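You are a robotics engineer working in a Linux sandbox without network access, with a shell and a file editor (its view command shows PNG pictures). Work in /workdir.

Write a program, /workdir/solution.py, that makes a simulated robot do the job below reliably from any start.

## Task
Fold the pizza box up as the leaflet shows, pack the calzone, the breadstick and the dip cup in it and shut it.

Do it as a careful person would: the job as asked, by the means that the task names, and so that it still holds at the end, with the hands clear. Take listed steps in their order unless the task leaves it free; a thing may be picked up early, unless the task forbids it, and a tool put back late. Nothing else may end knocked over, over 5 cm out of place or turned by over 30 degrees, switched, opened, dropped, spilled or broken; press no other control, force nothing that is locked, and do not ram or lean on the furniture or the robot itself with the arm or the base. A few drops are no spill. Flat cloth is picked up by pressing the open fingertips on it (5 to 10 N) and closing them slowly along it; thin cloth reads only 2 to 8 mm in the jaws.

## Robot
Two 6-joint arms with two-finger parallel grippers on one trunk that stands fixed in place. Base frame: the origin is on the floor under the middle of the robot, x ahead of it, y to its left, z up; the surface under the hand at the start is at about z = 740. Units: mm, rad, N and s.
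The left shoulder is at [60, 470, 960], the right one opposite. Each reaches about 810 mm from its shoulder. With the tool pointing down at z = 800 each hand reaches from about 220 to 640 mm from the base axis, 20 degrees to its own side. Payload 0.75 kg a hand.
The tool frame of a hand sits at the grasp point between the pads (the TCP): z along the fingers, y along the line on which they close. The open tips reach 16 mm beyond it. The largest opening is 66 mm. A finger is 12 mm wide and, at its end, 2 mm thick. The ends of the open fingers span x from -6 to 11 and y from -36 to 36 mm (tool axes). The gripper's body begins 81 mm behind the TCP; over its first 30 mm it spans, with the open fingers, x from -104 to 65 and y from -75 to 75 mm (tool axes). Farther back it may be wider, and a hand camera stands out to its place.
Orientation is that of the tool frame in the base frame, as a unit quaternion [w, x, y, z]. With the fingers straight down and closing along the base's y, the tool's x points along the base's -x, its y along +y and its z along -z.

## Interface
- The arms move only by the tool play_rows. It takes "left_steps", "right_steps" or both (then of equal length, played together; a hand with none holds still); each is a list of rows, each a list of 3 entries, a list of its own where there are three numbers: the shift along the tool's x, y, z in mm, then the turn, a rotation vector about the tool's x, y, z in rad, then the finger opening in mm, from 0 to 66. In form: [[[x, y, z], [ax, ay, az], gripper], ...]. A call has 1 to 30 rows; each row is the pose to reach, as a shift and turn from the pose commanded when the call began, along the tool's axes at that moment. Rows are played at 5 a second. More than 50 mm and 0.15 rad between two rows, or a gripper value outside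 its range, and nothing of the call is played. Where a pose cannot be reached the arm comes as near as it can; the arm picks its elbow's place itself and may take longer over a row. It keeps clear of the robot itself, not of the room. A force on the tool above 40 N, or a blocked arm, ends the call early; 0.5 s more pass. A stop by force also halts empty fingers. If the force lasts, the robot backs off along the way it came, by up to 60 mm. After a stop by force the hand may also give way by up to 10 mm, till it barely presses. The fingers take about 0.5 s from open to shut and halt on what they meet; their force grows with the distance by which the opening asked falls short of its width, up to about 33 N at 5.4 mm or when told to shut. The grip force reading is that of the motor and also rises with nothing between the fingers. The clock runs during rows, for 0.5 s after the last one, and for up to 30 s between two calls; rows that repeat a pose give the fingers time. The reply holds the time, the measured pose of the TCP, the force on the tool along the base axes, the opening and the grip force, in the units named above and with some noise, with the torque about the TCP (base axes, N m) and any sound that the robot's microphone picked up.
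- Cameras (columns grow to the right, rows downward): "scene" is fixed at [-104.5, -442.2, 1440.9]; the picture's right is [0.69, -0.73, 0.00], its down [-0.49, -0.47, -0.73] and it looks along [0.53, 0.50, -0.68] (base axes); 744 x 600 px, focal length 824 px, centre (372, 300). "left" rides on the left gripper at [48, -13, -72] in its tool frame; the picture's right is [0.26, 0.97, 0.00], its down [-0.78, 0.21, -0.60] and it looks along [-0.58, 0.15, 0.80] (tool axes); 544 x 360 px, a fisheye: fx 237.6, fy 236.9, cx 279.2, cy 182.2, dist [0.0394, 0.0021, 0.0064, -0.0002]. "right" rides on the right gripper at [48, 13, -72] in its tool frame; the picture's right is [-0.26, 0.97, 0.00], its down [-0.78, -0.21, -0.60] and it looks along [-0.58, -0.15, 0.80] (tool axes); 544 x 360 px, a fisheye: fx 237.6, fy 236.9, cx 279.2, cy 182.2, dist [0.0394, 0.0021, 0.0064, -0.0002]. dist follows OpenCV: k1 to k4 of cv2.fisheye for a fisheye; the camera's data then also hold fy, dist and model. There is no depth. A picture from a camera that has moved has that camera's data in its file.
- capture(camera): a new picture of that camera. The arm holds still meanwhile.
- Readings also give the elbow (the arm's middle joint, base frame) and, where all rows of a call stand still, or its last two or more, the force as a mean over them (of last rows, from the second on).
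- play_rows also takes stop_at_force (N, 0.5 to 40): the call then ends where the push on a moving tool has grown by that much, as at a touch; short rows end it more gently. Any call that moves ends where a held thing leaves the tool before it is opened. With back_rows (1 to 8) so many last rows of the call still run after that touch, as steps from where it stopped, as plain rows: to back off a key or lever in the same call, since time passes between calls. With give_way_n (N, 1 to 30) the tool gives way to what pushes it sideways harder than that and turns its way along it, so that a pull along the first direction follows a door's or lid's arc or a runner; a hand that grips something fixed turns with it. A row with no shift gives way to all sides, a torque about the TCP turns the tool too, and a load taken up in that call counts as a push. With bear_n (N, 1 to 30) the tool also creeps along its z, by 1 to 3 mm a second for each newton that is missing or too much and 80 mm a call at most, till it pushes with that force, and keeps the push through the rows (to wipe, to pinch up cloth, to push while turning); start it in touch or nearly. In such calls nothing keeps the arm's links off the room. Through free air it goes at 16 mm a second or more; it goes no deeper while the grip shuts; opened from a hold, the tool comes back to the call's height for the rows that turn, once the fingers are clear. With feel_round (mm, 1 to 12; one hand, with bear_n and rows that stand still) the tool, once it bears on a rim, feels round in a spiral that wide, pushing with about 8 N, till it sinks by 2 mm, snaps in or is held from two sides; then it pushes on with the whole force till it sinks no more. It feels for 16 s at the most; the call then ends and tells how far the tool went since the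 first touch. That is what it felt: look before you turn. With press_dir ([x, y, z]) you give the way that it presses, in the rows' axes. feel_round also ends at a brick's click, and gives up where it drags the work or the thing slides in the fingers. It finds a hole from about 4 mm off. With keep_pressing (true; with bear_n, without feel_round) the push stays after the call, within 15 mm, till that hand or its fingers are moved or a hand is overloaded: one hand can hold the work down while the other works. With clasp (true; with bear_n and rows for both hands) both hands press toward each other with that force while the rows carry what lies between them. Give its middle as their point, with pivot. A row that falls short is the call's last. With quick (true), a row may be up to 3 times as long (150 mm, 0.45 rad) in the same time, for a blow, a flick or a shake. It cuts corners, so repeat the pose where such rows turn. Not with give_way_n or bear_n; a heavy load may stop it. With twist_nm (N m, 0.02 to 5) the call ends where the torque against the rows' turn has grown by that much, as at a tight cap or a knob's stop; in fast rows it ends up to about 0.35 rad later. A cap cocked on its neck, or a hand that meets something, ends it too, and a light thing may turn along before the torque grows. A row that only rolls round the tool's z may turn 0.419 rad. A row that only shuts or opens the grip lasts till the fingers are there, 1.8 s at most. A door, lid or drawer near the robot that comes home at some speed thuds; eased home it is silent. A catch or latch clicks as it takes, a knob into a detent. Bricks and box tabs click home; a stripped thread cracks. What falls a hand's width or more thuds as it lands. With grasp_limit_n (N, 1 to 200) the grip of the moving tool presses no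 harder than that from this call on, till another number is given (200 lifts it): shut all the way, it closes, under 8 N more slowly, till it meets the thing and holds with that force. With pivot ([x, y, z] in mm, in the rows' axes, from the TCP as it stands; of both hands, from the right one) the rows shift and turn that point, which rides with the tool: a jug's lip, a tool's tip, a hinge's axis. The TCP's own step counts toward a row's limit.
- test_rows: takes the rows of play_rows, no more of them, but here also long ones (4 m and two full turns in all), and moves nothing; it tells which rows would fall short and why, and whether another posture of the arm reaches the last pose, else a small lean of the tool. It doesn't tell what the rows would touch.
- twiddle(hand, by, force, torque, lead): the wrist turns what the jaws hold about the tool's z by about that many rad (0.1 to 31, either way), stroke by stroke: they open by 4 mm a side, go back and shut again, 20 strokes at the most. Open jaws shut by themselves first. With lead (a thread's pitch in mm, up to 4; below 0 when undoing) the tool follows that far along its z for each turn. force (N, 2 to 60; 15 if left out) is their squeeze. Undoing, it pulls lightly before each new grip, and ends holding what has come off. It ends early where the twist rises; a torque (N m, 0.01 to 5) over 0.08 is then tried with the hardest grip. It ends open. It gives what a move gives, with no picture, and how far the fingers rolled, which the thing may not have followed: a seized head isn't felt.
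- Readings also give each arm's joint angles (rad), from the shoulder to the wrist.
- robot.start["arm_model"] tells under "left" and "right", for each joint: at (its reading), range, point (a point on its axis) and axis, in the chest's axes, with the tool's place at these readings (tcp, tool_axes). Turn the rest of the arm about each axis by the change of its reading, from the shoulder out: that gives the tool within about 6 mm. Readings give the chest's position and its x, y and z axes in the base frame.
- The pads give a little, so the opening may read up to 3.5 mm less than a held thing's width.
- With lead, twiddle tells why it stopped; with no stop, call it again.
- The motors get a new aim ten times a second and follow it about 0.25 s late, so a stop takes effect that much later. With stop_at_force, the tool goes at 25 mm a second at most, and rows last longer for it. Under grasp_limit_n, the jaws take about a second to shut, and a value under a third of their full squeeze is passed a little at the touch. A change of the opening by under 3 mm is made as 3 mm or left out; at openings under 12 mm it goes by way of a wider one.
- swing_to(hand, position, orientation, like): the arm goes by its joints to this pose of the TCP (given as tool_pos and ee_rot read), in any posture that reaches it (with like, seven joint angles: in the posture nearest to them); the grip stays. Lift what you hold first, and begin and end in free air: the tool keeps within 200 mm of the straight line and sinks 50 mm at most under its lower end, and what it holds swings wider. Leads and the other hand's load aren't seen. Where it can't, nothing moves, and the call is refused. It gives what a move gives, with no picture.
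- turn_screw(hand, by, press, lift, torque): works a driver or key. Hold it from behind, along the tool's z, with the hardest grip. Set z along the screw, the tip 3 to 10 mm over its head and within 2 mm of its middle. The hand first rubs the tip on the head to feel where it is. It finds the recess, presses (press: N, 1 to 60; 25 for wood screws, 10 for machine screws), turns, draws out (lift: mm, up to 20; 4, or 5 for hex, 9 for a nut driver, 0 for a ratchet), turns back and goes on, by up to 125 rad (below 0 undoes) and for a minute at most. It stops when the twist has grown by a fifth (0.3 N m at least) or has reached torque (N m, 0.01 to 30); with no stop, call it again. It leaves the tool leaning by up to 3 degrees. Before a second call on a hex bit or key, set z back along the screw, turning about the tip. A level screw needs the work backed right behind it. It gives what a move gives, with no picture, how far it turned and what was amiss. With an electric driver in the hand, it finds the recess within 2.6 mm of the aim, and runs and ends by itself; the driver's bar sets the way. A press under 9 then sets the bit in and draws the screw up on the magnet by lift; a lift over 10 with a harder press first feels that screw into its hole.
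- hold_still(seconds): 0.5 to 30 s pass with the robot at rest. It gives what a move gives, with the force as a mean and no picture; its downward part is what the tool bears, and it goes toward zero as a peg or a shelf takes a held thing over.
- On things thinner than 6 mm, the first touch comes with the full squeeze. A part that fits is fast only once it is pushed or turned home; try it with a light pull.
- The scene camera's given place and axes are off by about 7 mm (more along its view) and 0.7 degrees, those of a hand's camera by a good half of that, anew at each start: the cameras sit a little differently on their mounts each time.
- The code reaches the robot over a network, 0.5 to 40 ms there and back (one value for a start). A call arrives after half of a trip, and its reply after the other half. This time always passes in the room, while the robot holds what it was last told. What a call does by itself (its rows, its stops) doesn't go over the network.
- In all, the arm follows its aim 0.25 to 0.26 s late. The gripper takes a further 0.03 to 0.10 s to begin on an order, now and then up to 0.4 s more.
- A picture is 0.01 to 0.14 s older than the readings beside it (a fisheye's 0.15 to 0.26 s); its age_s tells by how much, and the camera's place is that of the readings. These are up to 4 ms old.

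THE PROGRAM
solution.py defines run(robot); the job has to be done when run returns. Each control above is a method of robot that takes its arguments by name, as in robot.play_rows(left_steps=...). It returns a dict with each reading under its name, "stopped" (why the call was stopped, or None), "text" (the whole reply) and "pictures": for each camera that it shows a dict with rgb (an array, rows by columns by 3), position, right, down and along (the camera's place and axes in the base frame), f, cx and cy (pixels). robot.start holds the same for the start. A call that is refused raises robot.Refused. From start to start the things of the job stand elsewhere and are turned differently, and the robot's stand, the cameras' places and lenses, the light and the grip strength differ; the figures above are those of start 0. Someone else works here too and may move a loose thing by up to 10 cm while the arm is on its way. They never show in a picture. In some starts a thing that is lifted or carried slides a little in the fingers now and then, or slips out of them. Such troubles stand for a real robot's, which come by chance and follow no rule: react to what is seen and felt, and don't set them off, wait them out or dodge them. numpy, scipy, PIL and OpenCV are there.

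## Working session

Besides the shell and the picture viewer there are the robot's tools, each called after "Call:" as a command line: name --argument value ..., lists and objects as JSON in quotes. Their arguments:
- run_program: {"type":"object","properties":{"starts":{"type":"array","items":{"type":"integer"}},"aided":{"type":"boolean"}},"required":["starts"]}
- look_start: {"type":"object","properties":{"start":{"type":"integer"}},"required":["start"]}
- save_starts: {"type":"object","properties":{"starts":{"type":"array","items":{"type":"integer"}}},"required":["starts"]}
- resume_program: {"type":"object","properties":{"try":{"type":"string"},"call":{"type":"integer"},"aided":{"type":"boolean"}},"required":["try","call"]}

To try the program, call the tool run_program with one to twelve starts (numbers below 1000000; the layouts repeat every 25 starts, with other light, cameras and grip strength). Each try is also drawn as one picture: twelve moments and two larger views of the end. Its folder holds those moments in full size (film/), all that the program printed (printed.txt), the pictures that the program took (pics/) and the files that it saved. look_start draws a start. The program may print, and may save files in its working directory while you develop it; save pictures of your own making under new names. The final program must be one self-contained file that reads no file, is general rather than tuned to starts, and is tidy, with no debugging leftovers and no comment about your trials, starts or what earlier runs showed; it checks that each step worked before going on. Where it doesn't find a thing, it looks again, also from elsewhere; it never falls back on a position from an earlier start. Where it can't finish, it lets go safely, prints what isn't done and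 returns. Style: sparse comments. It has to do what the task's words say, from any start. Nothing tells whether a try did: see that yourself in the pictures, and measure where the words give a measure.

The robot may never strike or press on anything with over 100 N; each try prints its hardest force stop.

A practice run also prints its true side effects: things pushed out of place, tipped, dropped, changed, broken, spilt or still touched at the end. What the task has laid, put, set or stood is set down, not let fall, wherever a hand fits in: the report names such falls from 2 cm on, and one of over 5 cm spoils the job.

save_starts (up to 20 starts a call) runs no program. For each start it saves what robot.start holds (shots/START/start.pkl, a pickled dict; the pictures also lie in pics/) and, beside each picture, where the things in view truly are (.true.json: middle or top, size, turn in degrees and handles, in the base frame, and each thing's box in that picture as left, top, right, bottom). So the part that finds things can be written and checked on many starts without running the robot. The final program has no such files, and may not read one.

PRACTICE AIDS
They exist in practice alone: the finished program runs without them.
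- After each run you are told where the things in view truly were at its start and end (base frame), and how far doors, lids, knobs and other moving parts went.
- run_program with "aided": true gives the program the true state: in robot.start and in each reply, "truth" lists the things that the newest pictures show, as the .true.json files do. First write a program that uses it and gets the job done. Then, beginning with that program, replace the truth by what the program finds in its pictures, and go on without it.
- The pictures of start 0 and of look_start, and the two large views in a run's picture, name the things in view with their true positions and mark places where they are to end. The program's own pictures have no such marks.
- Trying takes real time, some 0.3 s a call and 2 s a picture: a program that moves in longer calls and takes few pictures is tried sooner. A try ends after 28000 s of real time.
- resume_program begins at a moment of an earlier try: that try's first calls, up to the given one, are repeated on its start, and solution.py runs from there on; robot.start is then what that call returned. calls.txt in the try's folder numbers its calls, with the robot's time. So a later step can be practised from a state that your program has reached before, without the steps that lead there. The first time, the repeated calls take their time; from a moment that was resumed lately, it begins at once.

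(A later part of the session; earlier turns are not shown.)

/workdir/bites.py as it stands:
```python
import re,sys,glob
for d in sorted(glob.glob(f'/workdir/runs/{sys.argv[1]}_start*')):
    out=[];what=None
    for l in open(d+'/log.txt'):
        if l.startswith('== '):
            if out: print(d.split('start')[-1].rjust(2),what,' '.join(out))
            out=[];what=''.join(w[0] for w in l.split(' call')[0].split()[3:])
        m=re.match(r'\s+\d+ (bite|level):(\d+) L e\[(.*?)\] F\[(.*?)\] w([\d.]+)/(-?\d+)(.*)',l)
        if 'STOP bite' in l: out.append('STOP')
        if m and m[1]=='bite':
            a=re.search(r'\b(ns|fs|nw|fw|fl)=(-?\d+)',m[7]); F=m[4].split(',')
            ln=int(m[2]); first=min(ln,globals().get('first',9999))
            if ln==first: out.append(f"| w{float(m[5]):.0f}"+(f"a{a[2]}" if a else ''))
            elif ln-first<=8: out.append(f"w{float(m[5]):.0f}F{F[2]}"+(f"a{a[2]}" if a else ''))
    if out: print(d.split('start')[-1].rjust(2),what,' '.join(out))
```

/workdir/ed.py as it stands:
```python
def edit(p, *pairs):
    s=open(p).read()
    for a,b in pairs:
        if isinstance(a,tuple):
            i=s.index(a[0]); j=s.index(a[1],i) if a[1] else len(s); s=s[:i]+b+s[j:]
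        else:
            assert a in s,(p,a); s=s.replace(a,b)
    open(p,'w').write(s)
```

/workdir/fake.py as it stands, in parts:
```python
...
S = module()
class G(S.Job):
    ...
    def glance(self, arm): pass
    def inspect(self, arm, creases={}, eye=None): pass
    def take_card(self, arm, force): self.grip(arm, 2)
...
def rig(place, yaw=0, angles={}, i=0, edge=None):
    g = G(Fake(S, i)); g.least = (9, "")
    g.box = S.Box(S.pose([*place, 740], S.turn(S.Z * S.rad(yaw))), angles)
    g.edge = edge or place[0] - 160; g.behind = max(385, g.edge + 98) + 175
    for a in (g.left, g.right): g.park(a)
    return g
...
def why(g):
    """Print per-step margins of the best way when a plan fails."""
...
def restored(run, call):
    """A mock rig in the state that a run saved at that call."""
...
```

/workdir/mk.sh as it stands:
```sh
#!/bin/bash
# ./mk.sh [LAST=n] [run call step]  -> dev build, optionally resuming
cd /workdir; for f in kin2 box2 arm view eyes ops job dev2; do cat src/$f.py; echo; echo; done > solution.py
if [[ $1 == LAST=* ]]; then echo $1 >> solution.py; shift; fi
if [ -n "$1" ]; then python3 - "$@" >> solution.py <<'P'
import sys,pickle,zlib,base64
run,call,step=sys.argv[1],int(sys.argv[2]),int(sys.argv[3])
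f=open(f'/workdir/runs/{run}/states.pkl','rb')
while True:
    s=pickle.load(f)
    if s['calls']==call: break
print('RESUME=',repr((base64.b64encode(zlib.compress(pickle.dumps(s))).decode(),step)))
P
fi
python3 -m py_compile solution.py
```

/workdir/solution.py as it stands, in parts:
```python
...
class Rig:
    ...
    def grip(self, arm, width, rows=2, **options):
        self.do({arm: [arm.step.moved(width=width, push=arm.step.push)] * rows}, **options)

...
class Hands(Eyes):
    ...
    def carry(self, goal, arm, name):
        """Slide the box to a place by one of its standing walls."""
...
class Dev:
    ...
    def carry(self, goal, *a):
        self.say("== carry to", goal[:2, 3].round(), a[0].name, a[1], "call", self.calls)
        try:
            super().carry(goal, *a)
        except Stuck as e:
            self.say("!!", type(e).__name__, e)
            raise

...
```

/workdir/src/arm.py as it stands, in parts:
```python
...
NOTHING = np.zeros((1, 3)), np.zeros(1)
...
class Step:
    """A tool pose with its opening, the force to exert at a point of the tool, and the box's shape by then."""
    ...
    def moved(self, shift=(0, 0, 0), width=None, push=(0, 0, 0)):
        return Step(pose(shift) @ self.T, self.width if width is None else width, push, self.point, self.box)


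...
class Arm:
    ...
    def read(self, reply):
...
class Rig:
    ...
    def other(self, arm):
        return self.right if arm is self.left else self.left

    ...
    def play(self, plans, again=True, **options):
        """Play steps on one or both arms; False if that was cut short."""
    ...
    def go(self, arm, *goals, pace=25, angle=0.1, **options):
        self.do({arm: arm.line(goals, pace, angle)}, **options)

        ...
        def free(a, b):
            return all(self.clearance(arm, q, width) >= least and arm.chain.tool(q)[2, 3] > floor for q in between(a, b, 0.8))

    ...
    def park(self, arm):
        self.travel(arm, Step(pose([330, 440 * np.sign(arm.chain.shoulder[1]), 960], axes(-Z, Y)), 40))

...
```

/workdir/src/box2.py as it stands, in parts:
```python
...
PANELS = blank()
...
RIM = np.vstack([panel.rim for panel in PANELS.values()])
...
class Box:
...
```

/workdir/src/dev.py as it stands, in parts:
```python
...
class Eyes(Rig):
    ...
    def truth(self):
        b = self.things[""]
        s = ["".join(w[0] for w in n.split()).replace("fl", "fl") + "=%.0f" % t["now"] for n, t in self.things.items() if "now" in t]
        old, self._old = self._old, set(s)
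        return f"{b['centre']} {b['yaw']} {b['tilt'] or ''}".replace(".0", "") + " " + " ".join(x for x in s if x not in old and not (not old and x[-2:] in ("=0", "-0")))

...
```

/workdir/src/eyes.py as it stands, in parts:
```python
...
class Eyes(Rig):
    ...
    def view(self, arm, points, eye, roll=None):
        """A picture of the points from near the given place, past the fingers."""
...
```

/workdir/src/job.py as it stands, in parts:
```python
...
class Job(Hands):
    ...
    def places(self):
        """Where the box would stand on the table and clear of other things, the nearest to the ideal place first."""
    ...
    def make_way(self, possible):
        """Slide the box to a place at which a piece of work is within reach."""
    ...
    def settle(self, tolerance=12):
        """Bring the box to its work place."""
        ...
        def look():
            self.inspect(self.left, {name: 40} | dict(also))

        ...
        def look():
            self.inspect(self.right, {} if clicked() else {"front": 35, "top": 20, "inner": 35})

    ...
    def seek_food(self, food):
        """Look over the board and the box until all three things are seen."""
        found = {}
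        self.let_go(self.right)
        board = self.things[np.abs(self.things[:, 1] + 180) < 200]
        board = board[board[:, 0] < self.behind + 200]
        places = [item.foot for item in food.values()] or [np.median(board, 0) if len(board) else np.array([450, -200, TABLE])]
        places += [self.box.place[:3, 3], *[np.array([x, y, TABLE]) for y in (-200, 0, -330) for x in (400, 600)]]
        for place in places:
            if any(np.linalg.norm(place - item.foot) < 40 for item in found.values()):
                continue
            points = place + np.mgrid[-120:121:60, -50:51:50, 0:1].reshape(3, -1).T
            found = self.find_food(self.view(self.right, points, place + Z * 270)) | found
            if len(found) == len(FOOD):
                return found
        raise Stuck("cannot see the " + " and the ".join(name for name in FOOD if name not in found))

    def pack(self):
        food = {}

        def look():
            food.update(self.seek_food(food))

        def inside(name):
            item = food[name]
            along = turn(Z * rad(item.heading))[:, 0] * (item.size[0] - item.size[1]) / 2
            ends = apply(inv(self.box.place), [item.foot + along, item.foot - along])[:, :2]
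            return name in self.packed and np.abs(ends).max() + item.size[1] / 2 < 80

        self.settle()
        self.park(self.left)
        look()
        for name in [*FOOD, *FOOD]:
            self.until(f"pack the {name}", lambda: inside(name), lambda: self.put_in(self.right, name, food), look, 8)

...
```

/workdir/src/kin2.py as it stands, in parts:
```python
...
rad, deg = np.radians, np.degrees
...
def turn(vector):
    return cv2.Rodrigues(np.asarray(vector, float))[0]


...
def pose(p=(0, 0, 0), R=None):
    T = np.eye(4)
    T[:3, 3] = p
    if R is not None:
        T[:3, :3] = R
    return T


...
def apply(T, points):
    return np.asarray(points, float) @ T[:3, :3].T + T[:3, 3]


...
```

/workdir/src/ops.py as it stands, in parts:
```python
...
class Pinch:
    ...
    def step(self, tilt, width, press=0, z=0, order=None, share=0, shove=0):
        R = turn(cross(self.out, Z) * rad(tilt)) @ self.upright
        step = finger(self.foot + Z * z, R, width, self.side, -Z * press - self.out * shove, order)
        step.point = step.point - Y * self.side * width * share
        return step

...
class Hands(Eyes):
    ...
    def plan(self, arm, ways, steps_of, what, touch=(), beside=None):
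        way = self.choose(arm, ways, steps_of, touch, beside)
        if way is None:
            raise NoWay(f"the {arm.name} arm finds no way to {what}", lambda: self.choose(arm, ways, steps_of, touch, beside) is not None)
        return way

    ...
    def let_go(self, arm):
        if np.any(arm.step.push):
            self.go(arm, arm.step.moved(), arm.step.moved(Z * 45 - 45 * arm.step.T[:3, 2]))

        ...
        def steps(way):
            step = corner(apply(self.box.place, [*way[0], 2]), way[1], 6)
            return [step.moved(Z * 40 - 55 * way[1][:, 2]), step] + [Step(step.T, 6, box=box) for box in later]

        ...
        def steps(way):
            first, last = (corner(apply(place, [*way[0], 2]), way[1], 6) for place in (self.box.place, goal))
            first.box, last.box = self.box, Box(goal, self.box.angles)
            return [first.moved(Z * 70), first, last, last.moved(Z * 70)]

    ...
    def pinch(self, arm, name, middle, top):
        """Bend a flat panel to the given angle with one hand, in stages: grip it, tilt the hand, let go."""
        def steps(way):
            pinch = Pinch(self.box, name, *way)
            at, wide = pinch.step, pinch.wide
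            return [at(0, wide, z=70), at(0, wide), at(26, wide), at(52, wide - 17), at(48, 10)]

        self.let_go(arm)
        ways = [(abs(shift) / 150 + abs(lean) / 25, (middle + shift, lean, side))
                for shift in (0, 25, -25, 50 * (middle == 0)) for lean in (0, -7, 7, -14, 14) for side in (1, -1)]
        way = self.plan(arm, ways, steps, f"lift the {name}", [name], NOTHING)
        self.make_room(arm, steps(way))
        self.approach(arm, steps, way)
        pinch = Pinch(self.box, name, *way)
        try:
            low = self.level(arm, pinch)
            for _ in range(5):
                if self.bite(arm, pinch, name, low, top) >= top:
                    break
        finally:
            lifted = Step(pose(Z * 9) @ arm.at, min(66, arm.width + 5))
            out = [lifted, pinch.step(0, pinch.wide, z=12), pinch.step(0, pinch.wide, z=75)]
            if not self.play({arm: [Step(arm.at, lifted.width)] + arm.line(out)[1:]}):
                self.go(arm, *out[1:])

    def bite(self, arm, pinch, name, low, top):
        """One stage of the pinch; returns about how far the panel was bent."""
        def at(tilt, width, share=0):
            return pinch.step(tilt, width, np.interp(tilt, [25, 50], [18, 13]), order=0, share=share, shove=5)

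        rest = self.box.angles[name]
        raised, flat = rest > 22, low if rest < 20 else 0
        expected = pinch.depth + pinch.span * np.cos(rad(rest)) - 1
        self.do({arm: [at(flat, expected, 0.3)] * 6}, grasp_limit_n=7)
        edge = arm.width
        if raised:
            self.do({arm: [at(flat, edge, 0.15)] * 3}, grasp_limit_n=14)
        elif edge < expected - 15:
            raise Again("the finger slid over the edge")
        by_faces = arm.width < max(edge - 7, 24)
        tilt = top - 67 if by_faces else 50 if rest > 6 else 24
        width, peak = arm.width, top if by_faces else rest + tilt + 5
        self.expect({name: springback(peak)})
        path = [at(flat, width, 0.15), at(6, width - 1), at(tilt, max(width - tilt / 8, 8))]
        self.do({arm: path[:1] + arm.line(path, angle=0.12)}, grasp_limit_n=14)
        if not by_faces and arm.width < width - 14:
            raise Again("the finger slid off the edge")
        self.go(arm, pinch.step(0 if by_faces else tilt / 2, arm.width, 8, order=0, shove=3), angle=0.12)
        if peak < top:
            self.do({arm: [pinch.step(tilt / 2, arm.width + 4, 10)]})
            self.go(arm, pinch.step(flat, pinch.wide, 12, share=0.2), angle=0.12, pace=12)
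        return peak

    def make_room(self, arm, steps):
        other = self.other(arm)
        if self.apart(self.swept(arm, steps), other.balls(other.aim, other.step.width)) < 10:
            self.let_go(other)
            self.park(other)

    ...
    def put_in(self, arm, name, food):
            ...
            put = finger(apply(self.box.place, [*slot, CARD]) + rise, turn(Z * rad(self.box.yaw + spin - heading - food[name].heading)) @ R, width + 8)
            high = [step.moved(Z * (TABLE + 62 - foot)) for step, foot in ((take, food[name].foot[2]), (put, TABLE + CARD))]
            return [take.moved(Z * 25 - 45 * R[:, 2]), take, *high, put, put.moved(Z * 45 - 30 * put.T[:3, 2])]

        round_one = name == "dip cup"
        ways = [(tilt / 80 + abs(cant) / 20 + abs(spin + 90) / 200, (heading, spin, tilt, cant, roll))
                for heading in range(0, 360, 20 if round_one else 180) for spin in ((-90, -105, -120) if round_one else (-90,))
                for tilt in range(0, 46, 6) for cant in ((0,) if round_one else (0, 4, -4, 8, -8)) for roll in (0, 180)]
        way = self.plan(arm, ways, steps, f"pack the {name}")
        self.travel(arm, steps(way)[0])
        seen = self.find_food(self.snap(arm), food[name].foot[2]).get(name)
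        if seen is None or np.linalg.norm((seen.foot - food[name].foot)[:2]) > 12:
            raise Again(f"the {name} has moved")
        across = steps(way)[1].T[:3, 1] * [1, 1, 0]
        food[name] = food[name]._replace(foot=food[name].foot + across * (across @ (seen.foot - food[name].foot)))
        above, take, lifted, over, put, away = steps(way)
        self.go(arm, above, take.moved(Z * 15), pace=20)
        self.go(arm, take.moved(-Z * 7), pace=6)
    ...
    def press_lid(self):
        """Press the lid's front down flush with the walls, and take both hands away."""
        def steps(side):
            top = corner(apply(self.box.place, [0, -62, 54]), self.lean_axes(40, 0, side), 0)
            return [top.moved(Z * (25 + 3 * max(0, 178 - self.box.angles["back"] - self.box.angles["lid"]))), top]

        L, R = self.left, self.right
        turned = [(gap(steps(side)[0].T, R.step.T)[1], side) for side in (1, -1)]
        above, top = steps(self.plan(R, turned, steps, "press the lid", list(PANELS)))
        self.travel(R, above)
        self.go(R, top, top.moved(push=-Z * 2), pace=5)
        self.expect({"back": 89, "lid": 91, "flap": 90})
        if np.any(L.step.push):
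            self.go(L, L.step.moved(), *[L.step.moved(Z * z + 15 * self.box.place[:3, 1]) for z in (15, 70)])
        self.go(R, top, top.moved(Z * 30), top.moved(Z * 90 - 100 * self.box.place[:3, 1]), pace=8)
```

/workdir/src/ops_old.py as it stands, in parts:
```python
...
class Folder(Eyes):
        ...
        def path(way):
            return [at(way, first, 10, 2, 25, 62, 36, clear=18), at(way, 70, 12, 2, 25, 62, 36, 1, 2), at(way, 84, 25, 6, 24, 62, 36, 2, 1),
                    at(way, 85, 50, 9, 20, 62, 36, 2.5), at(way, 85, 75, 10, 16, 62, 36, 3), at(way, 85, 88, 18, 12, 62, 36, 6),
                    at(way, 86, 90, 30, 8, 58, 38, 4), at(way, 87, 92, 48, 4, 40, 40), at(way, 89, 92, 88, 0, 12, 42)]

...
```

```bash
cd /workdir && cat > /tmp/e.py <<'E'
from ed import edit
edit('src/ops.py',
(('''            lifted = Step(pose(Z * 9)''','''    def bite('''),'''            free = Step(arm.at, min(66, arm.width + 5))
            self.play({arm: [free]})
            self.go(arm, free.moved(Z * 9), pinch.step(0, pinch.wide, z=12), pinch.step(0, pinch.wide, z=75))

'''),
('''f"pack the {name}")
''','''f"pack the {name}", beside=NOTHING)
        self.make_room(arm, steps(way))
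'''),
('''        above, top = steps(self.plan(R, turned, steps, "press the lid", list(PANELS)))
''','''        if not np.any(L.step.push):
            self.park(L)
        above, top = steps(self.plan(R, turned, steps, "press the lid", list(PANELS)))
'''))
edit('src/job.py',('''        self.park(self.left)
        look()
''','''        look()
'''),('''        self.let_go(self.right)
        board =''','''        self.let_go(self.right)
        self.park(self.left)
        board ='''))
edit('fake.py',('eye=None','aside=0'))
E
python3 - <<'E'
import sys; sys.path.insert(0,'/workdir')
import os; os.chdir('/workdir')
exec(open('/tmp/e.py').read())
E
./mk.sh; cat > /tmp/a.py <<'E'
import sys; sys.path.insert(0,'/workdir')
from fake import *
import time
g=restored("080_start16",332); why(g); print(g.box.place[:2,3], g.box.yaw, g.ideal, g.places()[0][:2,3])
t=time.time(); g.settle(); print(time.time()-t, g.box.place[:2,3])
try: g.roll(g.right)
except S.NoWay as e:
    print(e); t=time.time(); g.make_way(e.possible); print(time.time()-t, g.box.place[:2,3]); g.roll(g.right)
g=restored("080_start22",476); why(g); print(g.box.place[:2,3], g.box.yaw, g.ideal, g.places()[0][:2,3])
t=time.time(); g.settle(4); print(time.time()-t, g.box.place[:2,3])
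for i in range(25):
    import tools
    b=[t for t in tools.truth(i) if t['name']=='pizza box'][0] if isinstance(tools.truth(i),list) else tools.truth(i)['pizza box']
    g=rig((400,100),i=i); g.snap=lambda arm:None
    B=S.Box(S.pose([*b['centre'][:2],740],S.turn(S.Z*S.rad(b['yaw']))))
    g.find_blank=lambda *a:None
    g.box=B
    if i not in (5,10,14,22): continue
    for arm in (g.left,g.right):
        g.park(g.other(arm))
        for dx, dy, height, roll in S.SURVEY:
            points = S.apply(g.box.place, S.RIM[::6])
            points = points[np.argsort(np.linalg.norm(points - arm.chain.shoulder, axis=1))[:70]]
            out = (points.mean(0) - arm.chain.shoulder) * [1, 1, 0]
            above = arm.chain.shoulder * [1, 1, 0] + out * min(1, 450 / np.linalg.norm(out))
            above[0] = max(above[0], 350)
            g.view(arm, points, above + [dx, dy, 740 + height], roll)
    print(i,'ok')
E
python3 /tmp/a.py
```

```text
Traceback (most recent call last):
  File "/tmp/a.py", line 4, in <module>
    g=restored("080_start16",332); why(g); print(g.box.place[:2,3], g.box.yaw, g.ideal, g.places()[0][:2,3])
  File "/workdir/fake.py", line 73, in restored
    s = pickle.load(f)
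EOFError: Ran out of input
```

```bash
cd /workdir && grep "^==" runs/080_start16/log.txt | tail -12 | head -5; C=$(grep "^== roll" runs/080_start16/log.txt | head -1 | awk '{print $(NF-2)}'); sed -i "s/\"080_start16\",332/\"080_start16\",$C/" /tmp/a.py; python3 /tmp/a.py
```

```text
== fold the far front ear call 253 t 765
== fold the front call 267 t 817
== fold the front call 283 t 861
== crease the wall's top call 298 t 899
== roll the inner wall over call 311 t 940
[393.33299581 224.58019562] -7.618738318638213 (385, 100) [365. 145.]
   l grip the near side: merit 1.00 tilt 0 [-10, 0, 1]
0.10217499732971191 [365. 145.]
   roll the inner wall over -0.73 [-30, 16, -1, 55] [(1, 0.3, -11), (11, -0.01, 18)]
   roll the inner wall over -0.73 [-30, 16, -1, 50] [(1, 0.3, -11), (11, -0.01, 18)]
   roll the inner wall over -0.73 [-30, 16, -1, 45] [(1, 0.3, -11), (5, -0.07, 48), (11, -0.01, 18)]
the right arm finds no way to roll the inner wall over
   l grip the near side: merit 1.00 tilt 0 [-10, 0, 1]
0.6677958965301514 [335. 110.]
   r roll the inner wall over: merit 0.75 tilt 45 [-30, 0, 1, 55]
   l hold the box: merit 1.00 tilt 44 [(0, 60)]
[436.46896042  47.5499626 ] 1.772766827281088 (385, np.float64(51.0)) [434.  51.]
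   l grip the near side: merit 1.00 tilt 0 [-10, 0, 1]
0.08529186248779297 [434.  51.]
5 ok
10 ok
14 ok
22 ok
```

```bash
cd /workdir && ./mk.sh && echo 'MAXCALL=1100' >> solution.py
```

```text
(no output)
```

Call:
run_program --starts '[1,2,5,10,16,24,3,7,8,11,12,13]' --aided true

```text
start 1: the program ran to its end; ended at 1566 s after 679 calls; force stops 0; side effects: none; picture: runs/081_start1/film.png
truly, at the start (base frame, mm): pizza box middle [447.0, 127.0, 741.0], turned 39.0 degrees; calzone middle [373.0, -224.0, 761.0], turned -71.0 degrees; pizza box inside top [446.0, 128.0, 743.0], turned 39.0 degrees; breadstick middle [456.0, -206.0, 760.0], turned -84.0 degrees; dip cup middle [534.0, -190.0, 762.0], turned -68.0 degrees; pizza box left back ear middle [286.0, 147.0, 741.0], turned to 0.0 degrees (shut 90.0, open 0.0); pizza box left side middle [360.0, 56.0, 741.0], turned to 0.0 degrees (shut 90.0, open 0.0); pizza box back wall middle [373.0, 218.0, 741.0], turned to -0.0 degrees (shut 90.0, open 0.0); pizza box left lid wing middle [221.0, 243.0, 741.0], turned to 0.0 degrees (shut 90.0, open 0.0); pizza box lid middle [302.0, 305.0, 741.0], turned to -0.0 degrees (shut 90.0, open 0.0); serving board middle [456.0, -206.0, 745.0], turned -78.0 degrees; pizza box right back ear middle [460.0, 288.0, 741.0], turned to 0.0 degrees (shut 90.0, open 0.0); pizza box left front ear middle [434.0, -35.0, 741.0], turned to -0.0 degrees (shut 90.0, open 0.0); pizza box right side middle [534.0, 197.0, 741.0], turned to -0.0 degrees (shut 90.0, open 0.0); pizza box front wall middle [521.0, 36.0, 741.0], turned to -0.0 degrees (shut 90.0, open 0.0); pizza box right lid wing middle [379.0, 372.0, 741.0], turned to 0.0 degrees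 (shut 90.0, open 0.0)
truly, at the end (base frame, mm): pizza box middle [380.0, 94.0, 741.0], turned -1.0 degrees; pizza box left back ear middle [323.0, 184.0, 767.0], turned to 89.4 degrees (shut 90.0, open 0.0); pizza box back wall middle [381.0, 187.0, 767.0], turned to 87.6 degrees (shut 90.0, open 0.0); pizza box lid middle [380.0, 102.0, 791.0], turned to 93.5 degrees (shut 90.0, open 0.0); pizza box left lid wing middle [298.0, 100.0, 771.0], turned to 89.9 degrees (shut 90.0, open 0.0); pizza box left side middle [293.0, 96.0, 767.0], turned to 89.7 degrees (shut 90.0, open 0.0); serving board middle [456.0, -206.0, 745.0], turned -78.0 degrees; pizza box right side middle [467.0, 93.0, 767.0], turned to 89.4 degrees (shut 90.0, open 0.0); pizza box wall top middle [379.0, 6.0, 792.0], turned to 90.7 degrees (shut 90.0, open 0.0); pizza box inner wall middle [379.0, 10.0, 767.0], turned to 88.5 degrees (shut 90.0, open 0.0); pizza box front wall middle [379.0, 3.0, 767.0], turned to 89.4 degrees (shut 90.0, open 0.0)
truly, parts that move: pizza box left back ear turns from 90 (shut) to 0 (open) degrees: 0 at the start, -78.8 to 143.5 on the way, 89.4 at the end; pizza box left side turns from 90 (shut) to 0 (open) degrees: 0 at the start, -0.1 to 163.3 on the way, 89.7 at the end; pizza box back wall turns from 90 (shut) to 0 (open) degrees: -0 at the start, -1.9 to 90.5 on the way, 87.6 at the end; pizza box left lid wing turns from 90 (shut) to 0 (open) degrees: 0 at the start, 0 to 172 on the way, 89.9 at the end; pizza box lid turns from 90 (shut) to 0 (open) degrees: -0 at the start, -1.8 to 93.5 on the way, 93.5 at the end; pizza box right back ear turns from 90 (shut) to 0 (open) degrees: 0 at the start, -78 to 140.5 on the way, 89.5 at the end; pizza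 box left front ear turns from 90 (shut) to 0 (open) degrees: -0 at the start, -78.8 to 143.7 on the way, 89.6 at the end; pizza box right side turns from 90 (shut) to 0 (open) degrees: -0 at the start, -0 to 162.8 on the way, 89.4 at the end
cal 14 misfit 3.3 d=[1,2] 0  edge 232.0
!! 78 fold the near side the finger slid off the edge
!! 117 fold the far side the finger slid off the edge
!! 133 fold the far side the finger slid off the edge
!! 149 fold the far side the finger slid off the edge
!! 170 fold the far side the finger slid off the edge
!! 233 fold the near back ear the left arm finds no way to turn the near back ear in
!! 385 fold the near wing the finger slid off the edge
!! 431 fold the far wing the finger slid off the edge
!! 485 fold the flap the finger slid off the edge
ALL DONE
679 calls 1842 s @=380,94,-1 fr=89 to=91 in=88 ba=88 li=94 fl=86 ns=90 nfe=90 nbe=89 nw=90 fs=89 ffe=90 fbe=90 fw=89 cal=[350,61,754,-95,0] bre=[424,96,753,-91,0] dip=[358,142,756,-45,0] ser=[456,-206,745,-78,0]

start 2: the program ran to its end; ended at 1346 s after 578 calls; force stops 0; side effects: none; picture: runs/081_start2/film.png
truly, at the start (base frame, mm): pizza box middle [382.0, 43.0, 741.0], turned -19.0 degrees; calzone middle [368.0, -244.0, 761.0], turned -88.0 degrees; pizza box inside top [382.0, 45.0, 743.0], turned -19.0 degrees; breadstick middle [453.0, -251.0, 760.0], turned -101.0 degrees; dip cup middle [533.0, -258.0, 762.0], turned -85.0 degrees; pizza box left side middle [275.0, 79.0, 741.0], turned to 0.0 degrees (shut 90.0, open 0.0); pizza box front wall middle [344.0, -68.0, 741.0], turned to -0.0 degrees (shut 90.0, open 0.0); pizza box wall top middle [335.0, -95.0, 741.0], turned to -0.0 degrees (shut 90.0, open 0.0); pizza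 box left front ear middle [238.0, -32.0, 741.0], turned to -0.0 degrees (shut 90.0, open 0.0); pizza box right side middle [488.0, 7.0, 741.0], turned to 0.0 degrees (shut 90.0, open 0.0); pizza box back wall middle [419.0, 154.0, 741.0], turned to -0.0 degrees (shut 90.0, open 0.0); pizza box inner wall middle [326.0, -122.0, 741.0], turned to 0.0 degrees (shut 90.0, open 0.0); pizza box left back ear middle [313.0, 190.0, 741.0], turned to 0.0 degrees (shut 90.0, open 0.0); pizza box right front ear middle [450.0, -104.0, 741.0], turned to -0.0 degrees (shut 90.0, open 0.0); serving board middle [453.0, -251.0, 745.0], turned -95.0 degrees; pizza box right back ear middle [525.0, 118.0, 741.0], turned to 0.0 degrees (shut 90.0, open 0.0)
truly, at the end (base frame, mm): pizza box right back ear middle [439.0, 175.0, 767.0], turned to 89.5 degrees (shut 90.0, open 0.0); pizza box back wall middle [381.0, 177.0, 767.0], turned to 87.6 degrees (shut 90.0, open 0.0); pizza box lid middle [384.0, 92.0, 791.0], turned to 93.5 degrees (shut 90.0, open 0.0); pizza box right lid wing middle [467.0, 92.0, 771.0], turned to 88.4 degrees (shut 90.0, open 0.0); pizza box right side middle [471.0, 88.0, 767.0], turned to 89.4 degrees (shut 90.0, open 0.0); pizza box left lid wing middle [302.0, 85.0, 771.0], turned to 88.9 degrees (shut 90.0, open 0.0); pizza box left side middle [298.0, 81.0, 767.0], turned to 89.4 degrees (shut 90.0, open 0.0); pizza box wall top middle [388.0, -4.0, 792.0], turned to 90.6 degrees (shut 90.0, open 0.0); pizza box inner wall middle [388.0, 0.0, 767.0], turned to 88.6 degrees (shut 90.0, open 0.0); pizza box front wall middle [389.0, -7.0, 767.0], turned to 89.4 degrees (shut 90.0, open 0.0); leaflet middle [723.0, 160.0, 873.0], turned -94.0 degrees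; serving board middle [453.0, -251.0, 745.0], turned -95.0 degrees
truly, parts that move: pizza box left side turns from 90 (shut) to 0 (open) degrees: 0 at the start, 0 to 163.5 on the way, 89.4 at the end; pizza box front wall turns from 90 (shut) to 0 (open) degrees: -0 at the start, -6.9 to 90.5 on the way, 89.4 at the end; pizza box wall top turns from 90 (shut) to 0 (open) degrees: -0 at the start, -0 to 97.1 on the way, 90.6 at the end; pizza box left front ear turns from 90 (shut) to 0 (open) degrees: -0 at the start, -78.8 to 142.8 on the way, 89.6 at the end; pizza box right side turns from 90 (shut) to 0 (open) degrees: 0 at the start, 0 to 161.5 on the way, 89.4 at the end; pizza box back wall turns from 90 (shut) to 0 (open) degrees: -0 at the start, -1.8 to 90.5 on the way, 87.6 at the end; pizza box inner wall turns from 90 (shut) to 0 (open) degrees: 0 at the start, 0 to 110.3 on the way, 88.6 at the end; pizza box left back ear turns from 90 (shut) to 0 (open) degrees: 0 at the start, -78.8 to 142.6 on the way, 89.5 at the end
cal 13 misfit 5.6 d=[-1,3] 1  edge 176.0
!! 97 fold the far side the finger slid off the edge
!! 331 fold the far wing the finger slid off the edge
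!! 415 fold the flap the finger slid over the edge
!! 522 pack the breadstick a move was cut short
ALL DONE
578 calls 1657 s @=385,85,2 fr=89 to=91 in=89 ba=88 li=94 fl=86 ns=89 nfe=90 nbe=90 nw=89 fs=89 ffe=90 fbe=90 fw=88 cal=[355,57,754,-86,0] bre=[423,87,753,-88,0] dip=[357,130,756,14,0] ser=[453,-251,745,-95,0]

start 5: the program ran to its end; ended at 1463 s after 621 calls; force stops 0; side effects: none; picture: runs/081_start5/film.png
truly, at the start (base frame, mm): pizza box middle [321.0, 192.0, 741.0], turned 21.0 degrees; calzone middle [613.0, -174.0, 761.0], turned 83.0 degrees; pizza box inside top [321.0, 193.0, 743.0], turned 21.0 degrees; breadstick middle [530.0, -153.0, 760.0], turned 70.0 degrees; dip cup middle [453.0, -133.0, 762.0], turned 86.0 degrees; pizza box front wall middle [364.0, 82.0, 741.0], turned to -0.0 degrees (shut 90.0, open 0.0); pizza box wall top middle [374.0, 55.0, 741.0], turned to -0.0 degrees (shut 90.0, open 0.0); pizza box inner wall middle [384.0, 29.0, 741.0], turned to -0.0 degrees (shut 90.0, open 0.0); pizza box left front ear middle [259.0, 42.0, 741.0], turned to -0.0 degrees (shut 90.0, open 0.0); pizza box right front ear middle [468.0, 123.0, 741.0], turned to -0.0 degrees (shut 90.0, open 0.0); pizza box left side middle [217.0, 151.0, 741.0], turned to 0.0 degrees (shut 90.0, open 0.0); pizza box right side middle [426.0, 232.0, 741.0], turned to 0.0 degrees (shut 90.0, open 0.0); serving board middle [530.0, -153.0, 745.0], turned 76.0 degrees; pizza box back wall middle [279.0, 301.0, 741.0], turned to -0.0 degrees (shut 90.0, open 0.0); pizza box left back ear middle [175.0, 260.0, 741.0], turned to 0.0 degrees (shut 90.0, open 0.0); pizza box right back ear middle [383.0, 341.0, 741.0], turned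 to 0.0 degrees (shut 90.0, open 0.0)
truly, at the end (base frame, mm): pizza box right back ear middle [443.0, 189.0, 767.0], turned to 89.4 degrees (shut 90.0, open 0.0); pizza box back wall middle [385.0, 191.0, 767.0], turned to 87.6 degrees (shut 90.0, open 0.0); pizza box lid middle [387.0, 106.0, 791.0], turned to 93.6 degrees (shut 90.0, open 0.0); pizza box right lid wing middle [469.0, 105.0, 771.0], turned to 88.8 degrees (shut 90.0, open 0.0); pizza box right side middle [474.0, 101.0, 767.0], turned to 89.6 degrees (shut 90.0, open 0.0); leaflet middle [689.0, 177.0, 873.0], turned -87.0 degrees; pizza box left lid wing middle [304.0, 101.0, 771.0], turned to 88.5 degrees (shut 90.0, open 0.0); pizza box wall top middle [389.0, 10.0, 792.0], turned to 90.6 degrees (shut 90.0, open 0.0); pizza box left side middle [300.0, 97.0, 767.0], turned to 89.5 degrees (shut 90.0, open 0.0); pizza box lid flap middle [389.0, 19.0, 768.0], turned to 86.1 degrees (shut 90.0, open 0.0); pizza box inner wall middle [389.0, 14.0, 767.0], turned to 88.6 degrees (shut 90.0, open 0.0); pizza box front wall middle [389.0, 7.0, 767.0], turned to 89.4 degrees (shut 90.0, open 0.0); serving board middle [530.0, -153.0, 745.0], turned 76.0 degrees
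truly, parts that move: pizza box front wall turns from 90 (shut) to 0 (open) degrees: -0 at the start, -4.1 to 90.5 on the way, 89.4 at the end; pizza box wall top turns from 90 (shut) to 0 (open) degrees: -0 at the start, -0.2 to 96.9 on the way, 90.6 at the end; pizza box inner wall turns from 90 (shut) to 0 (open) degrees: -0 at the start, -0 to 110.4 on the way, 88.6 at the end; pizza box left front ear turns from 90 (shut) to 0 (open) degrees: -0 at the start, -78.8 to 142.8 on the way, 89.6 at the end; pizza box right front ear turns from 90 (shut) to 0 (open) degrees: -0 at the start, -77.2 to 143.3 on the way, 89.6 at the end; pizza box left side turns from 90 (shut) to 0 (open) degrees: 0 at the start, 0 to 163.3 on the way, 89.5 at the end; pizza box right side turns from 90 (shut) to 0 (open) degrees: 0 at the start, 0 to 162.6 on the way, 89.6 at the end; pizza box back wall turns from 90 (shut) to 0 (open) degrees: -0 at the start, -1.9 to 90.5 on the way, 87.6 at the end
cal 12 misfit 2.6 d=[1,-1] 0  edge 176.0
!! 101 fold the near side the finger slid off the edge
!! 146 fold the far side the finger slid off the edge
!! 392 fold the far wing the finger slid off the edge
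ALL DONE
621 calls 1798 s @=387,99,1 fr=89 to=91 in=89 ba=88 li=94 fl=86 ns=90 nfe=90 nbe=90 nw=88 fs=90 ffe=90 fbe=89 fw=89 cal=[356,70,754,93,0] bre=[427,101,753,92,0] dip=[357,144,756,89,0] ser=[530,-153,745,76,0]

start 10: the program ran to its end; ended at 294 s after 98 calls; force stops 0; side effects: none; picture: runs/081_start10/film.png
truly, at the start (base frame, mm): pizza box middle [375.0, 163.0, 741.0], turned 44.0 degrees; calzone middle [547.0, -125.0, 761.0], turned 120.0 degrees; pizza box inside top [374.0, 164.0, 743.0], turned 44.0 degrees; breadstick middle [469.0, -158.0, 760.0], turned 107.0 degrees; dip cup middle [395.0, -189.0, 762.0], turned 123.0 degrees; pizza box right side middle [456.0, 241.0, 741.0], turned to -0.0 degrees (shut 90.0, open 0.0); pizza box back wall middle [293.0, 247.0, 741.0], turned to -0.0 degrees (shut 90.0, open 0.0); pizza box left side middle [295.0, 84.0, 741.0], turned to 0.0 degrees (shut 90.0, open 0.0); pizza box front wall middle [457.0, 79.0, 741.0], turned to -0.0 degrees (shut 90.0, open 0.0); pizza box right back ear middle [374.0, 324.0, 741.0], turned to 0.0 degrees (shut 90.0, open 0.0); pizza box wall top middle [477.0, 58.0, 741.0], turned to -0.0 degrees (shut 90.0, open 0.0); pizza box left back ear middle [213.0, 168.0, 741.0], turned to 0.0 degrees (shut 90.0, open 0.0); pizza box right front ear middle [537.0, 157.0, 741.0], turned to -0.0 degrees (shut 90.0, open 0.0); pizza box left front ear middle [377.0, 0.0, 741.0], turned to -0.0 degrees (shut 90.0, open 0.0); pizza box inner wall middle [497.0, 37.0, 741.0], turned to 0.0 degrees (shut 90.0, open 0.0); pizza box lid middle [215.0, 327.0, 741.0], turned to -0.0 degrees (shut 90.0, open 0.0)
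truly, at the end (base frame, mm): pizza box middle [375.0, 163.0, 741.0], turned 44.0 degrees; calzone middle [547.0, -125.0, 761.0], turned 120.0 degrees; pizza box inside top [374.0, 164.0, 743.0], turned 44.0 degrees; breadstick middle [469.0, -158.0, 760.0], turned 107.0 degrees; dip cup middle [395.0, -189.0, 762.0], turned 123.0 degrees; pizza box left front ear middle [377.0, 0.0, 741.0], turned to -0.0 degrees (shut 90.0, open 0.0); pizza box left side middle [295.0, 84.0, 741.0], turned to 0.0 degrees (shut 90.0, open 0.0); pizza box front wall middle [457.0, 79.0, 741.0], turned to -0.0 degrees (shut 90.0, open 0.0); pizza box wall top middle [477.0, 58.0, 741.0], turned to -0.0 degrees (shut 90.0, open 0.0); pizza box inner wall middle [497.0, 37.0, 741.0], turned to 0.0 degrees (shut 90.0, open 0.0); pizza box right lid wing middle [286.0, 400.0, 741.0], turned to 0.0 degrees (shut 90.0, open 0.0); pizza box left back ear middle [213.0, 168.0, 741.0], turned to 0.0 degrees (shut 90.0, open 0.0); pizza box right back ear middle [374.0, 324.0, 741.0], turned to 0.0 degrees (shut 90.0, open 0.0); pizza box back wall middle [293.0, 247.0, 741.0], turned to -0.0 degrees (shut 90.0, open 0.0); pizza box lid middle [215.0, 327.0, 741.0], turned to -0.0 degrees (shut 90.0, open 0.0); serving board middle [469.0, -158.0, 745.0], turned 113.0 degrees
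truly, parts that move: pizza box right side turns from 90 (shut) to 0 (open) degrees: -0 at the start, -0 to -0 on the way, -0 at the end; pizza box back wall turns from 90 (shut) to 0 (open) degrees: -0 at the start, -0 to -0 on the way, -0 at the end; pizza box left side turns from 90 (shut) to 0 (open) degrees: 0 at the start, 0 to 0 on the way, 0 at the end; pizza box front wall turns from 90 (shut) to 0 (open) degrees: -0 at the start, -0 to -0 on the way, -0 at the end; pizza box right back ear turns from 90 (shut) to 0 (open) degrees: 0 at the start, 0 to 0 on the way, 0 at the end; pizza box wall top turns from 90 (shut) to 0 (open) degrees: -0 at the start, -0 to -0 on the way, -0 at the end; pizza box left back ear turns from 90 (shut) to 0 (open) degrees: 0 at the start, 0 to 0 on the way, 0 at the end; pizza box right front ear turns from 90 (shut) to 0 (open) degrees: -0 at the start, -0 to -0 on the way, -0 at the end
STUCK in finding the box the flat box is not found
98 calls 319 s @=375,163,44 cal=[547,-125,761,120,0] bre=[469,-158,760,107,0] dip=[395,-189,762,123,0] ser=[469,-158,745,113,0]

start 16: the program ran to its end; ended at 1623 s after 660 calls; force stops 0; side effects: none; picture: runs/081_start16/film.png
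truly, at the start (base frame, mm): pizza box middle [424.0, 203.0, 741.0], turned 37.0 degrees; calzone middle [535.0, -70.0, 761.0], turned 112.0 degrees; pizza box inside top [423.0, 204.0, 743.0], turned 37.0 degrees; breadstick middle [453.0, -92.0, 760.0], turned 99.0 degrees; dip cup middle [375.0, -112.0, 762.0], turned 115.0 degrees; pizza box left side middle [335.0, 135.0, 741.0], turned to 0.0 degrees (shut 90.0, open 0.0); pizza box left back ear middle [265.0, 228.0, 741.0], turned to 0.0 degrees (shut 90.0, open 0.0); pizza box back wall middle [353.0, 296.0, 741.0], turned to -0.0 degrees (shut 90.0, open 0.0); pizza box left front ear middle [407.0, 42.0, 741.0], turned to -0.0 degrees (shut 90.0, open 0.0); pizza box front wall middle [496.0, 110.0, 741.0], turned to -0.0 degrees (shut 90.0, open 0.0); pizza box wall top middle [513.0, 87.0, 741.0], turned to -0.0 degrees (shut 90.0, open 0.0); pizza box left lid wing middle [202.0, 326.0, 741.0], turned to 0.0 degrees (shut 90.0, open 0.0); pizza box right side middle [514.0, 271.0, 741.0], turned to 0.0 degrees (shut 90.0, open 0.0); pizza box inner wall middle [530.0, 64.0, 741.0], turned to 0.0 degrees (shut 90.0, open 0.0); serving board middle [453.0, -92.0, 745.0], turned 105.0 degrees; pizza box lid middle [285.0, 385.0, 741.0], turned to 0.0 degrees (shut 90.0, open 0.0)
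truly, at the end (base frame, mm): pizza box middle [384.0, 92.0, 741.0], turned -2.0 degrees; calzone middle [535.0, -70.0, 761.0], turned 112.0 degrees; pizza box inside top [384.0, 93.0, 743.0], turned -2.0 degrees; breadstick middle [453.0, -92.0, 760.0], turned 99.0 degrees; dip cup middle [371.0, -40.0, 760.0], turned 99.0 degrees; pizza box lid flap middle [392.0, 344.0, 912.0], turned to 59.7 degrees (shut 90.0, open 0.0); pizza box left lid wing middle [308.0, 279.0, 847.0], turned to 89.8 degrees (shut 90.0, open 0.0); serving board middle [453.0, -92.0, 745.0], turned 105.0 degrees; pizza box lid middle [390.0, 287.0, 831.0], turned to 10.0 degrees (shut 90.0, open 0.0); pizza box wall top middle [381.0, 3.0, 793.0], turned to 89.8 degrees (shut 90.0, open 0.0); pizza box front wall middle [381.0, 0.0, 767.0], turned to 89.4 degrees (shut 90.0, open 0.0); pizza box inner wall middle [381.0, 7.0, 767.0], turned to 89.4 degrees (shut 90.0, open 0.0); pizza box right lid wing middle [470.0, 273.0, 847.0], turned to 95.0 degrees (shut 90.0, open 0.0); pizza box left front ear middle [324.0, 5.0, 767.0], turned to 89.6 degrees (shut 90.0, open 0.0); pizza box right side middle [471.0, 89.0, 767.0], turned to 89.2 degrees (shut 90.0, open 0.0); pizza box back wall middle [388.0, 204.0, 756.0], turned to 34.3 degrees (shut 90.0, open 0.0)
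truly, parts that move: pizza box left side turns from 90 (shut) to 0 (open) degrees: 0 at the start, 0 to 163.4 on the way, 89.5 at the end; pizza box left back ear turns from 90 (shut) to 0 (open) degrees: 0 at the start, -78.8 to 142.7 on the way, 85 at the end; pizza box back wall turns from 90 (shut) to 0 (open) degrees: -0 at the start, -1.9 to 90.2 on the way, 34.3 at the end; pizza box left front ear turns from 90 (shut) to 0 (open) degrees: -0 at the start, -78.8 to 143.4 on the way, 89.6 at the end; pizza box front wall turns from 90 (shut) to 0 (open) degrees: -0 at the start, -3.9 to 90.5 on the way, 89.4 at the end; pizza box wall top turns from 90 (shut) to 0 (open) degrees: -0 at the start, -0.1 to 97 on the way, 89.8 at the end; pizza box left lid wing turns from 90 (shut) to 0 (open) degrees: 0 at the start, 0 to 172 on the way, 89.8 at the end; pizza box right side turns from 90 (shut) to 0 (open) degrees: 0 at the start, 0 to 160.3 on the way, 89.2 at the end
cal 14 misfit 4.0 d=[-2,5] 1  edge 176.0
!! 132 fold the far side the finger slid off the edge
!! 317 roll the inner wall over the right arm finds no way to roll the inner wall over
!! 385 fold the near wing the finger slid off the edge
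!! 590 pack the dip cup the dip cup has moved
!! 599 pack the dip cup the dip cup has moved
!! 608 pack the dip cup the dip cup has moved
!! 617 pack the dip cup the dip cup has moved
!! 626 pack the dip cup the dip cup has moved
!! 635 pack the dip cup the dip cup has moved
!! 644 pack the dip cup the dip cup has moved
!! 653 pack the dip cup the dip cup has moved
STUCK in packing the food could not pack the dip cup
660 calls 1961 s @=384,92,-2 fr=89 to=90 in=89 ba=34 li=10 fl=60 ns=90 nfe=90 nbe=85 nw=90 fs=89 ffe=90 fbe=84 fw=95 cal=[535,-70,761,112,0] bre=[453,-92,760,99,0] dip=[371,-40,760,99,26] ser=[453,-92,745,105,0]

start 24: the program ran to its end; ended at 1685 s after 729 calls; force stops 2, the hardest at 40 N; side effects: none; picture: runs/081_start24/film.png
truly, at the start (base frame, mm): pizza box middle [491.0, 118.0, 741.0], turned -9.0 degrees; calzone middle [417.0, -189.0, 761.0], turned -77.0 degrees; pizza box inside top [491.0, 120.0, 743.0], turned -9.0 degrees; breadstick middle [502.0, -180.0, 760.0], turned -90.0 degrees; dip cup middle [581.0, -172.0, 762.0], turned -74.0 degrees; pizza box left side middle [380.0, 135.0, 741.0], turned to 0.0 degrees (shut 90.0, open 0.0); pizza box left front ear middle [362.0, 19.0, 741.0], turned to -0.0 degrees (shut 90.0, open 0.0); pizza box left back ear middle [398.0, 251.0, 741.0], turned to 0.0 degrees (shut 90.0, open 0.0); pizza box inner wall middle [464.0, -54.0, 741.0], turned to 0.0 degrees (shut 90.0, open 0.0); serving board middle [502.0, -180.0, 745.0], turned -84.0 degrees; pizza box front wall middle [473.0, 2.0, 741.0], turned to -0.0 degrees (shut 90.0, open 0.0); pizza box wall top middle [468.0, -26.0, 741.0], turned to -0.0 degrees (shut 90.0, open 0.0); pizza box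 back wall middle [508.0, 234.0, 741.0], turned to -0.0 degrees (shut 90.0, open 0.0); pizza box left lid wing middle [425.0, 364.0, 741.0], turned to 0.0 degrees (shut 90.0, open 0.0); pizza box right side middle [601.0, 101.0, 741.0], turned to 0.0 degrees (shut 90.0, open 0.0); pizza box right front ear middle [583.0, -15.0, 741.0], turned to -0.0 degrees (shut 90.0, open 0.0)
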